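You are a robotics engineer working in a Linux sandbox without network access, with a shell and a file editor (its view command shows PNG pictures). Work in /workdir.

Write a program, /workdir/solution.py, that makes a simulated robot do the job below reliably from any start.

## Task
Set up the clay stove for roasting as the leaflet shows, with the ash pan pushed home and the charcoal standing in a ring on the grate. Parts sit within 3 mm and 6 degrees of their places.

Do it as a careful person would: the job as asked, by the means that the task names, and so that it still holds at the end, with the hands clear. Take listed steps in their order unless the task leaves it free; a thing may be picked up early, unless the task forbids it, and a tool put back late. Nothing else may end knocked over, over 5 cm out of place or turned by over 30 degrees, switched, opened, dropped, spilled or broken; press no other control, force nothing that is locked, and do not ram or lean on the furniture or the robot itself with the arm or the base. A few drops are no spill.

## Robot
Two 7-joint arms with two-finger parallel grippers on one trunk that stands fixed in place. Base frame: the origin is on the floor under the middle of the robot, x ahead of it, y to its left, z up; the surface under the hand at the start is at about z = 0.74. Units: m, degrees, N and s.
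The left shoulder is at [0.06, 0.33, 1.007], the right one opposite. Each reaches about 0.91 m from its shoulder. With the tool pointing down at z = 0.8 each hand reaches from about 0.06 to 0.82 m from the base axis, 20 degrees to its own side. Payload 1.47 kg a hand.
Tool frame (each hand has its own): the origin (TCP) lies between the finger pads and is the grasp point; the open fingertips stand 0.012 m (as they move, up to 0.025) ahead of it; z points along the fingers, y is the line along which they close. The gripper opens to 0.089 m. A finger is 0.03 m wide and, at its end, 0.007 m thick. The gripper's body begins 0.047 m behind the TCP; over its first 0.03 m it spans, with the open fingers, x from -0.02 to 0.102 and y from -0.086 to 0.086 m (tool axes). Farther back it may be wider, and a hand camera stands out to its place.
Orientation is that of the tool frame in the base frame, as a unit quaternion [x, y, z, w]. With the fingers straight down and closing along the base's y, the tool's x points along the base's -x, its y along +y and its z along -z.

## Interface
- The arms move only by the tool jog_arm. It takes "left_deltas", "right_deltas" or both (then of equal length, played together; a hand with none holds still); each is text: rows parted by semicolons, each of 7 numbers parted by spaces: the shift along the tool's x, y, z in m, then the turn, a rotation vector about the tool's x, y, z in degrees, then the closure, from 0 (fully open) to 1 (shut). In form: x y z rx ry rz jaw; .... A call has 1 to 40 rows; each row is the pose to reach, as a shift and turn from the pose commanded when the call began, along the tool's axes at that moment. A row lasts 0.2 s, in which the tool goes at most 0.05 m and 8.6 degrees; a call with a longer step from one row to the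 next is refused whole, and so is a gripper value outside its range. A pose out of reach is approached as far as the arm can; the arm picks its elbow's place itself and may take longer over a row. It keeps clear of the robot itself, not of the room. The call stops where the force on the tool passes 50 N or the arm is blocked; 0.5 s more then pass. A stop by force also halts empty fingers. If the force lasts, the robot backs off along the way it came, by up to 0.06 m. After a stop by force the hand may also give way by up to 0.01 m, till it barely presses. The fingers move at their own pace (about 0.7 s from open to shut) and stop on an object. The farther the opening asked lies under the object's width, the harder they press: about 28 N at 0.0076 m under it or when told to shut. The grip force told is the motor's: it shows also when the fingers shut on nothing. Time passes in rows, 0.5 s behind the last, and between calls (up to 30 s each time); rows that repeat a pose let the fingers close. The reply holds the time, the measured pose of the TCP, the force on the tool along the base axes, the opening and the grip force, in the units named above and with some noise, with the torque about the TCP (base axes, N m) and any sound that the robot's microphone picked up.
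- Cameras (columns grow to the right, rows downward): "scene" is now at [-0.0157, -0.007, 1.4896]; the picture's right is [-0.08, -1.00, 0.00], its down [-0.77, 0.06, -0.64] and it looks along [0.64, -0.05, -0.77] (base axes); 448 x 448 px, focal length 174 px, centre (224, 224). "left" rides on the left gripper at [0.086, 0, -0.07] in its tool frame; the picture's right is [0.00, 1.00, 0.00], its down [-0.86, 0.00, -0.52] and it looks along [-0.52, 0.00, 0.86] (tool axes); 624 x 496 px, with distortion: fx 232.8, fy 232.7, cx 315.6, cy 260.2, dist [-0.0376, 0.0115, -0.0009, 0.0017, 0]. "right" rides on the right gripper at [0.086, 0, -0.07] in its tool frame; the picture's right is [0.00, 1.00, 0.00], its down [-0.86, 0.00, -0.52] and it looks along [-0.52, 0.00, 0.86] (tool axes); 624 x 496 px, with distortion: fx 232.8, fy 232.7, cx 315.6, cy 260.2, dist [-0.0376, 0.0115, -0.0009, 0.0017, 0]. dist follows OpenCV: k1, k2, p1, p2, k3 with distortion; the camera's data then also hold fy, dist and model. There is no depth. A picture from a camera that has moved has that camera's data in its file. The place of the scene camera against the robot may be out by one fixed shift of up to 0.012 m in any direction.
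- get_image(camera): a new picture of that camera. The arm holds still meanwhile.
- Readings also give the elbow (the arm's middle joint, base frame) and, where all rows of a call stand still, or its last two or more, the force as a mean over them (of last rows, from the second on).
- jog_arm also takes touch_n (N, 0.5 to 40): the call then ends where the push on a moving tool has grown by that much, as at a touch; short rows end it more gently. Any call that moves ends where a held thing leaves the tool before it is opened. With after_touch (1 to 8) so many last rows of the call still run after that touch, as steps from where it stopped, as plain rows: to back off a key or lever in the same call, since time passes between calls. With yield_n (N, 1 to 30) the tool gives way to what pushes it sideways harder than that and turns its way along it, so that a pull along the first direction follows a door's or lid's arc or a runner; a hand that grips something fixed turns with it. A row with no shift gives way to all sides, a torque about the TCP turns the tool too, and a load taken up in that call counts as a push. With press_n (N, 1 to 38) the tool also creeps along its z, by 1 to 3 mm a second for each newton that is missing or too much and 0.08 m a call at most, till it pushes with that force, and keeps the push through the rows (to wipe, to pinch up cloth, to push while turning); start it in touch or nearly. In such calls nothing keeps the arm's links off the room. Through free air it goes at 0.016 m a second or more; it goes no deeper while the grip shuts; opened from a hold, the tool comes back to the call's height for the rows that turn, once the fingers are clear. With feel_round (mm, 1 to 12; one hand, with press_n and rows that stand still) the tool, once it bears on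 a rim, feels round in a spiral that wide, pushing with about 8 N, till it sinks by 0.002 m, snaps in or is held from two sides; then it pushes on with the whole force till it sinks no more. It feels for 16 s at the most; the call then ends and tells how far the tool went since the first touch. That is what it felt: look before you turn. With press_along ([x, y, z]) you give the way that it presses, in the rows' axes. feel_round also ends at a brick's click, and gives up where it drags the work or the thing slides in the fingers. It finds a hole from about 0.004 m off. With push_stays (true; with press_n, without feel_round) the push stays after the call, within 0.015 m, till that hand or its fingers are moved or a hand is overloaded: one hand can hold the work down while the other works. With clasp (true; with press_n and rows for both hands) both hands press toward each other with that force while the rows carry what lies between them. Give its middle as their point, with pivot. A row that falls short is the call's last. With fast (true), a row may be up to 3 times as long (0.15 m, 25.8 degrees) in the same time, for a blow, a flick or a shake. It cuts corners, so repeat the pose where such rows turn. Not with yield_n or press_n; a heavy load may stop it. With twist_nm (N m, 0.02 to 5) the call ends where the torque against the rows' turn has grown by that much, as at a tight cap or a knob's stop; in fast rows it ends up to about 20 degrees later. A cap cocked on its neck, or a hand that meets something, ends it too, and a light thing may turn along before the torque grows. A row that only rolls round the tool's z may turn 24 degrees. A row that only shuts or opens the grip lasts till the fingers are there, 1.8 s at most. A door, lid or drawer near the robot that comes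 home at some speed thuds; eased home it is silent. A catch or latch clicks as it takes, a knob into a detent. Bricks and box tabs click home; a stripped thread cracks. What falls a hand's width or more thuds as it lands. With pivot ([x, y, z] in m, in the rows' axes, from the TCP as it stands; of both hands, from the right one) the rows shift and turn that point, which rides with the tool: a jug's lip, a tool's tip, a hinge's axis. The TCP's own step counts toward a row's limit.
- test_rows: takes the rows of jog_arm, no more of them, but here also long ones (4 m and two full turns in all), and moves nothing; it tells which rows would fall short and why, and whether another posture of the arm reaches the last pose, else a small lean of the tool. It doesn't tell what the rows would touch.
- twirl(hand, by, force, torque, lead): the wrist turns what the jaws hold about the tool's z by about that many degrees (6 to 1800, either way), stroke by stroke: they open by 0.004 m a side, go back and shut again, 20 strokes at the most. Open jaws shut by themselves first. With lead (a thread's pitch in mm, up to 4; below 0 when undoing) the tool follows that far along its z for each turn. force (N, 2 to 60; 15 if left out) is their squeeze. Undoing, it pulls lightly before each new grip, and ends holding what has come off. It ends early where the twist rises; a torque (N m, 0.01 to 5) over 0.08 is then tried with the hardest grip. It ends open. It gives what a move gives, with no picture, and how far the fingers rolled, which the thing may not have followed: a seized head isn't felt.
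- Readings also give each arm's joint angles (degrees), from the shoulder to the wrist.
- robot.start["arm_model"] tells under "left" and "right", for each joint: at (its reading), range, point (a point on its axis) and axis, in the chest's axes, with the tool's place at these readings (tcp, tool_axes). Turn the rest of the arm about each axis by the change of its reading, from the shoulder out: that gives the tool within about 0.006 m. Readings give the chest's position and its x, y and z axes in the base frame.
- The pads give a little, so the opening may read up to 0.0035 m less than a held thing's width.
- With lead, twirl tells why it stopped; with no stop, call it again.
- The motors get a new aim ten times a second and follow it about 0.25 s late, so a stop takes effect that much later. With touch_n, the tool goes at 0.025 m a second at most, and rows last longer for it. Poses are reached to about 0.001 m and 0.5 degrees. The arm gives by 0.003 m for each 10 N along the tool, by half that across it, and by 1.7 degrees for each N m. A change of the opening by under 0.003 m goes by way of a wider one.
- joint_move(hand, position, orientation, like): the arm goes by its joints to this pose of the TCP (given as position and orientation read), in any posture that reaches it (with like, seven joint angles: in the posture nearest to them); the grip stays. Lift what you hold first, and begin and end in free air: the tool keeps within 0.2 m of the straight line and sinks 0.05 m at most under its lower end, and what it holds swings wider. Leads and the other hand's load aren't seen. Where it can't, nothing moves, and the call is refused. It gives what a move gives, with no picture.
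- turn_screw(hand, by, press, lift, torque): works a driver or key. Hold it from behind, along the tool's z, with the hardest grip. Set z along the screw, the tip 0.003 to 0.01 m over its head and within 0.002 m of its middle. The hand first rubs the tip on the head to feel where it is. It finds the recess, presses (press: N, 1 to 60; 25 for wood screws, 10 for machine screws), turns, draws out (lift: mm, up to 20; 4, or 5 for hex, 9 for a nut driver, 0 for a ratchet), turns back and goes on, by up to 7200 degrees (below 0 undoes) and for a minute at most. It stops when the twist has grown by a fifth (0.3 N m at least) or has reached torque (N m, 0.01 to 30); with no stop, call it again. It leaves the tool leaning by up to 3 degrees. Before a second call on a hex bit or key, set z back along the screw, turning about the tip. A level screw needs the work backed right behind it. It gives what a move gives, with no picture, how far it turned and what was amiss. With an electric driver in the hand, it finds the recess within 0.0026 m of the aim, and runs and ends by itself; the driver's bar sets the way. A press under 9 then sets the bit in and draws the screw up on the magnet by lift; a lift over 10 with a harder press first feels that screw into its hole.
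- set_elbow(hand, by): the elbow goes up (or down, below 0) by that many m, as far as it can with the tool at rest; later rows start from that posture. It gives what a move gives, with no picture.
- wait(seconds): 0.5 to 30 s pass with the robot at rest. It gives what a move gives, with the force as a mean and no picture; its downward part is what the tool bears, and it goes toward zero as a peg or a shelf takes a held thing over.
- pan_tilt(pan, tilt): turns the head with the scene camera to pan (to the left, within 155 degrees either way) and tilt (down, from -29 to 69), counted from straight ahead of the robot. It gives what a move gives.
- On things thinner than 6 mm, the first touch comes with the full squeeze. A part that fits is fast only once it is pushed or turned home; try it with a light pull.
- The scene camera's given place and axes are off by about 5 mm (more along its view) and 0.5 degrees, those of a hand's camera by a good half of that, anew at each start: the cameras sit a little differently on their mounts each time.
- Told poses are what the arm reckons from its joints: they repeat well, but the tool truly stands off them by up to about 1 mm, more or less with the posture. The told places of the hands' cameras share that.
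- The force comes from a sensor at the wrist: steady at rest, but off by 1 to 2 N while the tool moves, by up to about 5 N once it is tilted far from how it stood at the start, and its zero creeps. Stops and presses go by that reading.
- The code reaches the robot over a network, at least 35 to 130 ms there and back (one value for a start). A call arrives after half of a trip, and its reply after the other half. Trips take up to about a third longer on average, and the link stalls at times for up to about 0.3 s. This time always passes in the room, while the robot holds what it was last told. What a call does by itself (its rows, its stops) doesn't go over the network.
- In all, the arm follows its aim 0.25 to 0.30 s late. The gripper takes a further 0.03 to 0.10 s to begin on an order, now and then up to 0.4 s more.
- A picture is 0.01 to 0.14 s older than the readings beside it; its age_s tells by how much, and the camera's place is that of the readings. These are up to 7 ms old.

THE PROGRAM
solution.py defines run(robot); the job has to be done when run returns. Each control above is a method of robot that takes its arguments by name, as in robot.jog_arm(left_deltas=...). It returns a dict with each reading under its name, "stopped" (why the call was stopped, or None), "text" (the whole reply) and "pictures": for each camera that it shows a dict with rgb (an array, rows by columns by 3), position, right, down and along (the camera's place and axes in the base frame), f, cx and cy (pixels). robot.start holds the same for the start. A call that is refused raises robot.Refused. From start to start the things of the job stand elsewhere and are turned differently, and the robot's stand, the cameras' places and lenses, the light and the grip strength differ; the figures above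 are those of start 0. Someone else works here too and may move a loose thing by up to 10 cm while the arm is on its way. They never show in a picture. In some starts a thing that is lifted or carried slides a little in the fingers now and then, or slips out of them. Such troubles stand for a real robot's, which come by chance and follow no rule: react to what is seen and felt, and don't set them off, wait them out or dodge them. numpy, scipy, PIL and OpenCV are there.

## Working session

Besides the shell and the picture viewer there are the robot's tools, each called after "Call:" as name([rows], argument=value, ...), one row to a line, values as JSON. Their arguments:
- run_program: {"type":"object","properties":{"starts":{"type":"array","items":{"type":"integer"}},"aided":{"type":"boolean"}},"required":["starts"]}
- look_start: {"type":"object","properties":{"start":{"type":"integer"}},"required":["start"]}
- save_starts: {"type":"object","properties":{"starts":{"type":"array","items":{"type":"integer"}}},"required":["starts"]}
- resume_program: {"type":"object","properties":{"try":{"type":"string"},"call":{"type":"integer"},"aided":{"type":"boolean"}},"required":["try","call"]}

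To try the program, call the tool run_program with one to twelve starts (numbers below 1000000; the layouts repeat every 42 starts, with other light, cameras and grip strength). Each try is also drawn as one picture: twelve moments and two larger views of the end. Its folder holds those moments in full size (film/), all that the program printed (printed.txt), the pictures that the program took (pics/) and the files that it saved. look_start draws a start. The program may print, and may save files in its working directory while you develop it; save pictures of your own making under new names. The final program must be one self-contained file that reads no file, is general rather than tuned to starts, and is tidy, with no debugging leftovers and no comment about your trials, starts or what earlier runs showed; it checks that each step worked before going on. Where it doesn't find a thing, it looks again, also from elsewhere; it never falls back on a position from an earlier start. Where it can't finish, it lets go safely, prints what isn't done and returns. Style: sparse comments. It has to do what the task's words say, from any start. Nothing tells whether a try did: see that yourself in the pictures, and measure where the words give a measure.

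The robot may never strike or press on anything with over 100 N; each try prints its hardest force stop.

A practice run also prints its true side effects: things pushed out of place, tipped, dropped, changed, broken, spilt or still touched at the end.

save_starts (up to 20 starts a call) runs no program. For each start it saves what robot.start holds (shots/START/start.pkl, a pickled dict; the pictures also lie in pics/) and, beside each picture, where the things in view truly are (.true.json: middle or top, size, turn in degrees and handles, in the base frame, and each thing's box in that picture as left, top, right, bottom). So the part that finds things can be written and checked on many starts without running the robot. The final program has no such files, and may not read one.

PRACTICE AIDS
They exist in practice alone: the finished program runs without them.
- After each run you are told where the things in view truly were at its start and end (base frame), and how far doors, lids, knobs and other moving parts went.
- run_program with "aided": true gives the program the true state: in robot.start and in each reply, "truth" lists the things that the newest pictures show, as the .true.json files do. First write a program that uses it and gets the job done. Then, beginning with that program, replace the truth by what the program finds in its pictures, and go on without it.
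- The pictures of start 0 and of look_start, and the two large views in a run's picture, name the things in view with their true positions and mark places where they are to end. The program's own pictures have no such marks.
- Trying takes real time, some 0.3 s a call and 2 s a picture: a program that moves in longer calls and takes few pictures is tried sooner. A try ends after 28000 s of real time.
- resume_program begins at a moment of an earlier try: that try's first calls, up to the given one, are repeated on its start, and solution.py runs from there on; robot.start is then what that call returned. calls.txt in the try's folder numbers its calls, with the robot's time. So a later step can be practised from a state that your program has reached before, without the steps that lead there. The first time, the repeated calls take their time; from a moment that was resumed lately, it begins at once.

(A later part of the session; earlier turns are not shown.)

```bash
cd /workdir; ls; ls dev tools runs v | head -120; cat dev/base.py dev/kin.py dev/base2.py tools/cam.py tools/truth.py
```

```text
dev
pics
runs
shots
solution.py
start0
tools
v
dev:
base.py
base2.py
e1.py
e2.py
e3.py
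e4.py
kin.py

runs:
002_start1
005_start0
006_start0
007_start0
008_start1
008_start10
008_start11
008_start12
008_start13
008_start14
008_start2
008_start3
008_start6
008_start7
008_start8
008_start9

tools:
cam.py
show.py
showp.py
truth.py

v:
a.png
b.png
c.png
import math, pickle, time
import numpy as np, cv2
from scipy.spatial.transform import Rotation as Rot

CAM_AT = np.array([0.086, 0.0, -0.07])

def down(yaw=0.0, pitch=0.0, roll=0.0):
    """yaw about base z; pitch swings the fingers away from the camera side"""
    R0 = np.diag([-1.0, 1.0, -1.0])
    return (Rot.from_euler('z', yaw, degrees=True) * Rot.from_euler('y', -pitch, degrees=True)* Rot.from_euler('x', roll, degrees=True)).as_matrix() @ R0

class Bot:
    def __init__(s, robot):
        s.r = robot; s.last = robot.start; s.jaw = {'left': 0.0, 'right': 0.0}; s.n = 0
    def pose(s, h):
        return np.array(s.last[h + '_position']), Rot.from_quat(s.last[h + '_orientation']).as_matrix()
    def rows(s, h, way, step=0.045, turn=8.0):
        p0, R0 = s.pose(h); out = []; p, R = p0, R0
        for q, Q in way:
            q = np.array(q, float)
            rv = Rot.from_matrix(R.T @ Q).as_rotvec()
            n = max(1, math.ceil(np.linalg.norm(q - p) / step), math.ceil(np.degrees(np.linalg.norm(rv)) / turn))
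            for i in range(1, n + 1):
                pi = p + (q - p) * i / n; Ri = R @ Rot.from_rotvec(rv * i / n).as_matrix()
                out.append([*(R0.T @ (pi - p0)), *Rot.from_matrix(R0.T @ Ri).as_rotvec(degrees=True), s.jaw[h]])
            p, R = q, Q
        return out
    def txt(s, rows): return '; '.join(' '.join(f'{v:.5f}' for v in r) for r in rows)
    def go(s, h, p, R=None, step=0.045, turn=8.0, **kw):
        if R is None: R = s.pose(h)[1]
        for _ in range(4):
            rows = s.rows(h, [(p, R)], step, turn)
            s.last = s.r.jog_arm(**{h + '_deltas': s.txt(rows[:40])}, **kw)
            if len(rows) <= 40 or s.last['stopped']: break
        q, Q = s.pose(h)
        print(h, 'go', np.round(p, 4), 'err mm', np.round((q - p) * 1000, 1), 'deg', round(np.degrees(Rot.from_matrix(Q.T @ R).magnitude()), 2), s.last['stopped'], s.last[h + '_wrist_force'], s.last[h+'_joint angles'], s.last['time_s'])
        return s.last
    def grip(s, h, c):
        s.jaw[h] = c
        s.last = s.r.jog_arm(**{h + '_deltas': f'0 0 0 0 0 0 {c}'})
        print(h,'grip',c,s.last[h+'_width'],s.last[h+'_finger_force'],s.last[h + '_wrist_force'])
        return s.last
    def pic(s, cam, name=None):
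        r = s.r.get_image(camera=cam)
        p = r['pictures'][cam]
        s.n += 1
        pickle.dump(r, open(f'shot_{s.n:03d}_{name or cam}.pkl', 'wb'))
        return p
    def cam_to(s, h, c, R):
        return s.go(h, np.array(c) - R @ CAM_AT, R)
def rot(axis, a):
    x, y, z = axis
    c, s = math.cos(a), math.sin(a)
    t = 1 - c
    return np.array([[t * x * x + c, t * x * y - s * z, t * x * z + s * y],
                     [t * x * y + s * z, t * y * y + c, t * y * z - s * x],
                     [t * x * z - s * y, t * y * z + s * x, t * z * z + c]])

class Chain:
    def __init__(self, start, hand):
        m = start['arm_model'][hand]
        chest = np.array(start['chest position'])
        self.at = np.radians(m['at'])
        self.lo, self.hi = np.radians(m['range']).T
        self.point = np.array(m['point']) + chest
        self.axis = np.array(m['axis']) / np.linalg.norm(m['axis'], axis=1)[:, None]
        self.tcp = np.array(m['tcp']) + chest
        self.tool = Rot.from_matrix(np.array(m['tool_axes']).T).as_matrix()
    def fk(self, q):
        R, t = np.eye(3), np.zeros(3)
        pts, axes = np.empty((7, 3)), np.empty((7, 3))
        for i in range(7):
            pts[i], axes[i] = R @ self.point[i] + t, R @ self.axis[i]
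            R = R @ rot(self.axis[i], q[i] - self.at[i])
            t = pts[i] - R @ self.point[i]
        return R @ self.tcp + t, R @ self.tool, pts, axes
    def solve(self, p, R, q, pull=0.3, n=60):
        q = np.array(q, float)
        lo, hi = self.lo + 0.1, self.hi - 0.1
        for k in range(n):
            t, Q, pts, axes = self.fk(q)
            e = np.r_[p - t, 0.3 * Rot.from_matrix(R @ Q.T).as_rotvec()]
            J = np.vstack([np.cross(axes, t - pts).T, 0.3 * axes.T])
            Ji = J.T @ np.linalg.inv(J @ J.T + 1e-5 * np.eye(6))
            g = np.zeros(7); g[2] = -q[2]; g[4] = -0.3*q[4]
            g -= 4 * (np.maximum(q - hi + 0.25, 0) - np.maximum(lo + 0.25 - q, 0))
            d = Ji @ e + (pull if k < n - 10 else 0) * (g - Ji @ (J @ g))
            m = np.abs(d).max()
            q = np.clip(q + d * min(1, 0.4 / max(m, 1e-9)), lo, hi)
            if m < 2e-3 and np.abs(e).max() < 3e-4: break
        return q, np.linalg.norm(e)
    def ik(self, p, R):
        p = np.array(p, float)
        sh = self.point[0]
        az = math.atan2(p[1] - sh[1], p[0] - sh[0]) * self.axis[0][2]
        best = None
        q = np.radians([0, 15, 0, 100, 0, 65, 0]); q[0] = az
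        _, Q, _, axes = self.fk(q)
        a = math.atan2(np.cross(Q[:, 0], R[:, 0]) @ axes[6], Q[:, 0] @ R[:, 0])
        q[6] = np.clip(a, -2.8, 2.8)
        return self.solve(p, R, q)
class Bot2(Bot):
    def __init__(s, robot):
        super().__init__(robot)
        if 'arm_model' in robot.start:
            s.ch = {h: Chain(robot.start, h) for h in ('left', 'right')}
    def jm(s, h, p, R):
        q, e = s.ch[h].ik(p, R)
        t0=s.last['time_s']
        try:
            s.last = s.r.joint_move(hand=h, position=[float(v) for v in p], orientation=[float(v) for v in Rot.from_matrix(R).as_quat()], like=[float(v) for v in np.degrees(q)])
        except s.r.Refused as ex:
            print('REFUSED', ex, np.round(p,3), np.round(np.degrees(q)), e); return None
        P, Q = s.pose(h)
        print(h, 'jm', np.round(p, 4), 'err mm', np.round((P - p) * 1000, 1), 'deg', round(np.degrees(Rot.from_matrix(Q.T @ R).magnitude()), 2), s.last['stopped'], s.last[h + '_wrist_force'], np.round(np.degrees(q)), round(e,4), s.last[h+'_joint angles'], round(s.last['time_s']-t0,1))
        return s.last
import numpy as np, cv2, pickle, json
class Cam:
    def __init__(s,p):
        s.rgb=p['rgb']; s.c=np.array(p['position'],float)
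        s.R=np.array([p['right'],p['down'],p['along']],float)
        u,_,vt=np.linalg.svd(s.R); s.R=u@vt
        s.K=np.array([[p['f'],0,p['cx']],[0,p.get('fy',p['f']),p['cy']],[0,0,1.]])
        s.d=np.array(p.get('dist',np.zeros(5)),float)
    def proj(s,X):
        X=np.asarray(X,float); sh=X.shape[:-1]
        P=(X.reshape(-1,3)-s.c)@s.R.T
        x,y=P[:,0]/P[:,2],P[:,1]/P[:,2]; r2=x*x+y*y; k1,k2,p1,p2,k3=s.d
        g=1+r2*(k1+r2*(k2+r2*k3))
        u=x*g+2*p1*x*y+p2*(r2+2*x*x); v=y*g+p1*(r2+2*y*y)+2*p2*x*y
        out=np.stack([u*s.K[0,0]+s.K[0,2],v*s.K[1,1]+s.K[1,2]],-1)
        out[(P[:,2]<0.01)|(r2>4)]=-1e4
        return out.reshape(*sh,2)
    def ray(s,uv):
        n=cv2.undistortPointsIter(np.asarray(uv,float).reshape(-1,1,2),s.K,s.d,None,None,(3,30,1e-9)).reshape(-1,2)
        return np.c_[n,np.ones(len(n))]@s.R
    def onz(s,uv,z):
        d=s.ray(uv); return s.c+d*((z-s.c[2])/d[:,2])[:,None]
    def plane(s,o,ex,ey,w,h,res):
        gx,gy=np.meshgrid((np.arange(w)-w/2+.5)*res,(np.arange(h)-h/2+.5)*res)
        uv=s.proj(np.array(o)+gx[...,None]*np.array(ex)+gy[...,None]*np.array(ey)).astype(np.float32)
        return cv2.remap(s.rgb,uv[...,0],uv[...,1],cv2.INTER_CUBIC)
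def load(f):
    r=pickle.load(open(f,'rb')); p=list(r['pictures'].values())[0]; c=Cam(p); c.truth=r.get('truth'); return c
def tri(cams,uvs):
    A=np.zeros((3,3)); b=np.zeros(3)
    for c,uv in zip(cams,uvs):
        d=c.ray(uv)[0]; d/=np.linalg.norm(d); M=np.eye(3)-np.outer(d,d); A+=M; b+=M@c.c
    return np.linalg.solve(A,b)
def grid(im,res,step=0.01,gain=1.0,gamma=1.0):
    im=(255*np.clip(im/255.*gain,0,1)**gamma).astype(np.uint8).copy(); h,w=im.shape[:2]
    ov=im.copy()
    for k in range(-60,61):
        x=int(round(w/2-.5+k*step/res)); y=int(round(h/2-.5+k*step/res))
        col=(255,255,0) if k==0 else (0,255,255)
        if 0<=x<w:
            cv2.line(ov,(x,0),(x,h),col,1); 
            if k%2==0: cv2.putText(im,str(int(round(k*step*1000))),(x+1,12),0,0.4,(255,255,0),1); cv2.putText(ov,str(int(round(k*step*1000))),(x+1,12),0,0.4,(255,255,0),1)
        if 0<=y<h:
            cv2.line(ov,(0,y),(w,y),col,1)
            if k%2==0: cv2.putText(im,str(int(round(k*step*1000))),(1,y-1),0,0.4,(255,255,0),1); cv2.putText(ov,str(int(round(k*step*1000))),(1,y-1),0,0.4,(255,255,0),1)
    return cv2.addWeighted(im,0.75,ov,0.25,0)
def save(f,ims): cv2.imwrite('/workdir/v/'+f,np.hstack(ims)[:,:,::-1])
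import json,pickle,os
def truth(n):
    out={}
    for c in ['scene','left','right']:
        d=json.load(open(f'/workdir/shots/{n}/pics/000_{c}.true.json'))
        for t in d['things']:
            out[(t['name'],tuple(t['centre']))]=t
    return list(out.values())
def start(n): return pickle.load(open(f'/workdir/shots/{n}/start.pkl','rb'))
```

View /workdir/start0/pics/000_scene.png

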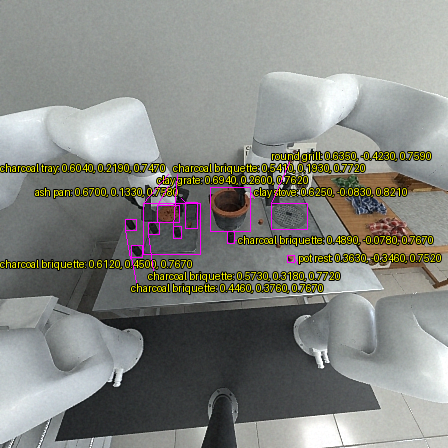

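```bash
cd /workdir; cat tools/show.py tools/showp.py; ls runs/005_start0 runs/006_start0 runs/007_start0 runs/008_start1; cat dev/e3.py; cat dev/e4.py
```

```text
import sys,cv2,numpy as np
# show.py out scale cols files...   (pictures turned by 180 degrees)
out,sc,cols=sys.argv[1],float(sys.argv[2]),int(sys.argv[3])
ims=[cv2.resize(cv2.imread(f)[::-1,::-1],None,fx=sc,fy=sc,interpolation=cv2.INTER_CUBIC) for f in sys.argv[4:]]
while len(ims)%cols: ims.append(np.zeros_like(ims[0]))
cv2.imwrite(out,np.vstack([np.hstack(ims[i:i+cols]) for i in range(0,len(ims),cols)]))
import sys,cv2,numpy as np,pickle
out,sc,cols=sys.argv[1],float(sys.argv[2]),int(sys.argv[3])
def ld(f):
    r=pickle.load(open(f,'rb')); return list(r['pictures'].values())[0]['rgb'][::-1,::-1,::-1]
ims=[cv2.resize(ld(f),None,fx=sc,fy=sc,interpolation=cv2.INTER_CUBIC) for f in sys.argv[4:]]
while len(ims)%cols: ims.append(np.zeros_like(ims[0]))
cv2.imwrite(out,np.vstack([np.hstack(ims[i:i+cols]) for i in range(0,len(ims),cols)]))
runs/005_start0:
calls.txt
film
film.png
pics
printed.txt
shot_001_leaf1.pkl
shot_002_leaf2.pkl
shot_003_leaf3.pkl
shot_004_leaf4.pkl
shot_005_grill.pkl
shot_006_grill2.pkl
shot_007_rests.pkl
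shot_008_door.pkl
shot_009_top.pkl
shot_010_grate.pkl
shot_011_pan.pkl
solution.py

runs/006_start0:
calls.txt
film
film.png
pics
printed.txt
shot_001_leafall.pkl
shot_002_leafA.pkl
shot_003_leafB.pkl
shot_004_leafC.pkl
shot_005_leafD.pkl
shot_006_leafE.pkl
shot_007_leafF.pkl
shot_008_leafG.pkl
shot_009_leafH.pkl
shot_010_stove0.pkl
shot_011_stove-60.pkl
shot_012_stove-120.pkl
shot_013_stove180.pkl
shot_014_stove120.pkl
shot_015_stove60.pkl
shot_016_briq.pkl
shot_017_briq2.pkl
shot_018_briq3.pkl
shot_019_briq4.pkl
shot_020_door.pkl
shot_021_door2.pkl
shot_022_door3.pkl
shot_023_rest.pkl
shot_024_rest2.pkl
shot_025_rest3.pkl
shot_026_restunder.pkl
shot_027_restunder2.pkl
shot_028_lefthand.pkl
shot_029_righthand.pkl
shot_030_righthand2.pkl
shot_031_pan1.pkl
shot_032_pan2.pkl
shot_033_pan3.pkl
shot_034_pan4.pkl
shot_035_grate.pkl
solution.py

runs/007_start0:
calls.txt
film
film.png
pics
printed.txt
shot_001_panbefore.pkl
shot_002_panheld.pkl
shot_003_pandoor.pkl
shot_004_panhalf.pkl
shot_005_pantilt.pkl
shot_006_panhome.pkl
shot_007_panhome2.pkl
shot_008_grateheld.pkl
shot_009_grateabove.pkl
shot_010_gratein.pkl
shot_011_grateseated.pkl
shot_012_restabove.pkl
shot_013_reston.pkl
shot_014_restdone.pkl
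shot_015_grillbefore.pkl
shot_016_grillheld.pkl
shot_017_rimgrip.pkl
solution.py

runs/008_start1:
calls.txt
film
film.png
pics
printed.txt
solution.py
def U(a): return np.array([math.cos(math.radians(a)), math.sin(math.radians(a)), 0])
Z=np.array([0,0,1.0])
def run(robot):
    b = Bot2(robot)
    def tr(name,cam='scene'):
        r=robot.get_image(camera=cam)
        print('   TRUTH',[(t['centre'],t['yaw'],t['tilt'],t['foot_top_z']) for t in r['truth'] if t['name']==name])
    def mean(h):
        r=robot.wait(seconds=0.6); b.last=r; print('   F',r[h+'_mean force'],r[h+'_moment'])
    S=np.array([0.625,-0.083,0])
    # briquette out of the way
    h='right'
    P=np.array([0.489,-0.078,0]); R=down(12+30,0)
    R=down(-18,18)
    b.jm(h,P+0.92*Z,R); b.grip(h,0.4); b.go(h,P+0.80*Z,R,touch_n=5); b.grip(h,1); b.go(h,P+0.86*Z,R)
    P=np.array([0.33,-0.2,0]); b.go(h,P+0.86*Z,R); b.go(h,P+0.795*Z,R,touch_n=2); b.grip(h,0.4); b.go(h,P+0.95*Z,R)
    b.jm(h,[0.35,-0.35,1.05],down(-40))
    h='left'
    P=np.array([0.67,0.133,0])-0.076*U(-3); R=down(-3)
    b.jm(h,P+0.92*Z,R); b.grip(h,0.5); b.go(h,P+0.775*Z,R,touch_n=5); b.pic(h,'panbefore'); mean(h); b.grip(h,1); b.go(h,P+0.85*Z,R); mean(h); b.pic(h,'panheld'); tr('ash pan',h)
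    R=down(0)
    b.go(h,[0.36,0.133,0.86],R); b.go(h,S-0.262*U(0)+0.86*Z,R);  b.go(h,S-0.262*U(0)+0.788*Z,R); b.go(h,S-0.262*U(0)+0.788*Z,R); b.pic(h,'pandoor'); tr('ash pan',h)
    b.go(h,S-0.165*U(0)+0.788*Z,R,step=0.01,touch_n=5); b.pic(h,'panhalf'); tr('ash pan',h); mean(h)
    b.grip(h,0.55); tr('ash pan',h)
    R=down(0,28)
    b.go(h,S-0.175*U(0)+0.787*Z,R); b.grip(h,1); b.pic(h,'pantilt'); tr('ash pan',h)
    b.go(h,S-0.11*U(0)+0.787*Z,R,step=0.003,touch_n=5); b.pic(h,'panhome'); tr('ash pan',h); tr('clay stove',h); print(b.last['text'])
    b.grip(h,0.55); b.go(h,S-0.19*U(0)+0.83*Z,R); tr('ash pan',h); b.pic(h,'panhome2')
    b.go(h,S-0.19*U(0)+0.98*Z,down(0))
    # grate
    P=np.array([0.694,0.26,0]); R=down(-63)
    b.jm(h,P+0.95*Z,down(-3-60)); b.go(h,P+0.786*Z,R,touch_n=5); mean(h); b.grip(h,1); b.go(h,P+0.98*Z,R); mean(h); b.pic(h,'grateheld'); tr('clay grate',h)
    R=down(-60)
    b.jm(h,S+0.98*Z,R); b.go(h,S+0.93*Z,R); b.pic(h,'grateabove'); b.go(h,S+0.82*Z,R,step=0.005,touch_n=4); b.pic(h,'gratein'); tr('clay grate',h); mean(h)
    b.grip(h,0.6); b.go(h,S+0.98*Z,R); tr('clay grate',h); b.pic(h,'grateseated')
    b.jm(h,[0.45,0.35,1.05],down(-40))
    h='right'
    P=np.array([0.363,-0.346,0]); R=down(-60)
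    b.jm(h,P+0.9*Z,R); b.grip(h,0.5);b.go(h,P+0.772*Z,R,touch_n=5); mean(h); b.grip(h,1); b.go(h,P+0.98*Z,R); mean(h); tr('pot rest',h)
    P=S+0.087*U(240)
    b.jm(h,P+0.98*Z,R); b.go(h,P+0.945*Z,R); b.pic(h,'restabove'); tr('pot rest',h); b.go(h,P+0.91*Z,R,step=0.002,touch_n=3); mean(h); b.pic(h,'reston');tr('pot rest',h)
    b.grip(h,0.5); b.go(h,P+0.98*Z,R); tr('pot rest',h); b.pic(h,'restdone')
    P=np.array([0.635,-0.423,0]); R=down(63-180)
    b.jm(h,P+0.98*Z,R); b.grip(h,0.6); b.go(h,P+0.779*Z,R,touch_n=5); mean(h); b.pic(h,'grillbefore'); b.grip(h,1); b.go(h,P+0.80*Z,R); mean(h); b.pic(h,'grillheld'); tr('round grill',h)
    b.go(h,P+0.775*Z,R,step=0.003,touch_n=4); b.grip(h,0.6); b.go(h,P+0.98*Z,R)
    # weigh the stove
    P=S+0.088*U(180); R=down(-90)
    b.jm(h,P+0.98*Z,R); b.grip(h,0.4); b.go(h,P+0.885*Z,R,touch_n=5); mean(h); b.grip(h,1); mean(h); b.pic(h,'rimgrip'); tr('clay stove',h)
    for dz in (0.003,0.006,0.009,0.012):
        b.go(h,P+(0.885+dz)*Z,R); mean(h); tr('clay stove',h)
    b.go(h,P+0.885*Z,R); mean(h)
    for a in range(10,61,10):
        b.go(h,S+0.088*U(180-a)+0.885*Z,down(-90-a),turn=2.5); mean(h); tr('clay stove',h)
    b.grip(h,0.4); b.go(h,b.pose(h)[0]+0.1*Z); tr('clay stove',h)
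def U(a): return np.array([math.cos(math.radians(a)), math.sin(math.radians(a)), 0])
Z=np.array([0,0,1.0])
def run(robot):
    b = Bot2(robot)
    import builtins
    P_=builtins.print
    def quiet(*a,**k):
        s=' '.join(str(x) for x in a)
        if 'REFUSED' in s or ('stopped' in s and 'as much as was asked' not in s): P_(s[:300])
    globals()['print']=quiet
    T=robot.start['truth']
    S=np.array([t for t in T if t['name']=='clay stove'][0]['centre'])
    def near(name,p,cam):
        r=robot.get_image(camera=cam)
        c=[t for t in r['truth'] if t['name']==name]
        if not c: return None
        return min(c,key=lambda t:np.linalg.norm(np.array(t['centre'])-p))
    for h,names in (('left',('charcoal briquette','clay grate')),('right',('pot rest','round grill'))):
        sh=np.array([0.06,0.33 if h=='left' else -0.33,0])
        o='right' if h=='left' else 'left'
        b.jm(o,[0.3,-sh[1]*1.3,1.08],down(-90*np.sign(sh[1])))
        for t in T:
            if t['name'] not in names: continue
            p=np.array(t['centre'])
            if np.linalg.norm((p-sh)[:2])>0.67 or np.linalg.norm((p-sh)[:2])<0.28 or np.linalg.norm((p-S)[:2])<0.19: continue
            az=math.degrees(math.atan2(*(p-sh)[1::-1]))
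            per=180 if 'grill' in t['name'] else 60
            def Rof(t):
                y0=t['yaw']+(0 if 'grill' in t['name'] else 90)
                want=az+180
                return down(y0+round((want-y0)/per)*per)
            R=Rof(t)
            if b.jm(h,[p[0],p[1],0.98],R) is None: continue
            ok=True
            for z in (0.98,0.90,0.85):
                b.go(h,[p[0],p[1],z],R)
                t2=near(t['name'],p,h)
                if t2 is None or np.linalg.norm(np.array(t2['centre'])-p)>0.003:
                    P_('MOVED at z',z,b.last['time_s'],t,t2); ok=False; break
            if not ok:
                b.go(h,[p[0],p[1],0.98],R); continue
            zg=t['foot_top_z'][1]+0.024-{'charcoal briquette':0.016,'clay grate':0.018,'pot rest':0.012,'round grill':0.018}[t['name']]
            b.grip(h,0.45); b.go(h,[p[0],p[1],zg],R,step=0.02); b.grip(h,1); w=b.last[h+'_width']; t0=b.last['time_s']
            def rel(tag):
                q,Q=b.pose(h); t2=near(t['name'],q,h)
                d=np.round(Q.T@(np.array(t2['centre'])-q)*1000,1) if t2 else None
                return d,t2
            d0,_=rel('')
            lost=False
            q=sh+(p-sh)*0.8; 
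            for k,w_ in enumerate(([p[0],p[1],zg+0.07],[p[0],p[1],0.99],[q[0],q[1],0.99],[p[0],p[1],0.99],[p[0],p[1],zg+0.02])):
                r=b.go(h,w_,R)
                if k in (0,2,3) and not r['stopped'] and r[h+'_width']>0.004: continue
                d,t2=rel('')
                if d is None or np.abs(d-d0).max()>1.8 or t2['tilt']>1 or r['stopped']:
                    P_('  SLIDE leg',k,round(r['time_s']-t0,1),t['name'],d0,d,t2,r[h+'_width'],r['stopped'],[l for l in r['text'].split('\n') if 'sound' in l or 'heard' in l]); d0=d
                if r[h+'_width']<0.004:
                    lost=True; P_(r['text'].split('head pan')[1]); break
            P_(t['name'],'w',w,'lost' if lost else 'ok',d0)
            if not lost: b.go(h,[p[0],p[1],zg-0.01],R,step=0.005,touch_n=3)
            b.grip(h,0.45); b.go(h,[*b.pose(h)[0][:2],0.98],R)
    globals()['print']=P_
```

View /workdir/start0/pics/000_left.png

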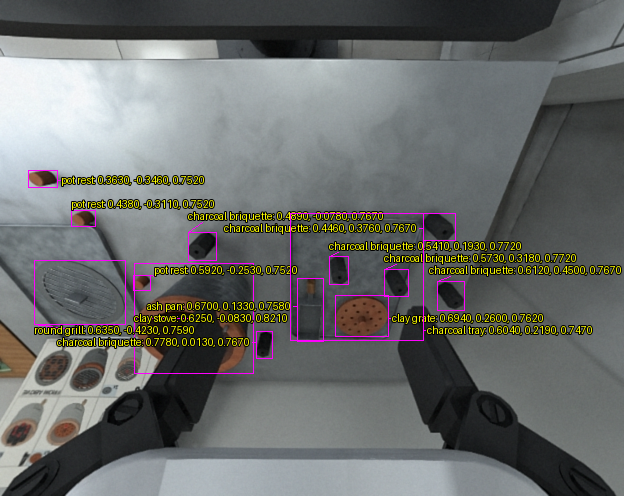

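```bash
cd /workdir; python tools/show.py v/a.png 0.75 4 $(for i in 1 2 3 4 5 6 7 8 9 10 11 12; do echo shots/$i/pics/000_left.png; done); python tools/show.py v/b.png 0.75 4 $(for i in 13 14 15 16 17 18 19 20 21 22 23 24; do echo shots/$i/pics/000_right.png; done)
```

```text
(no output)
```

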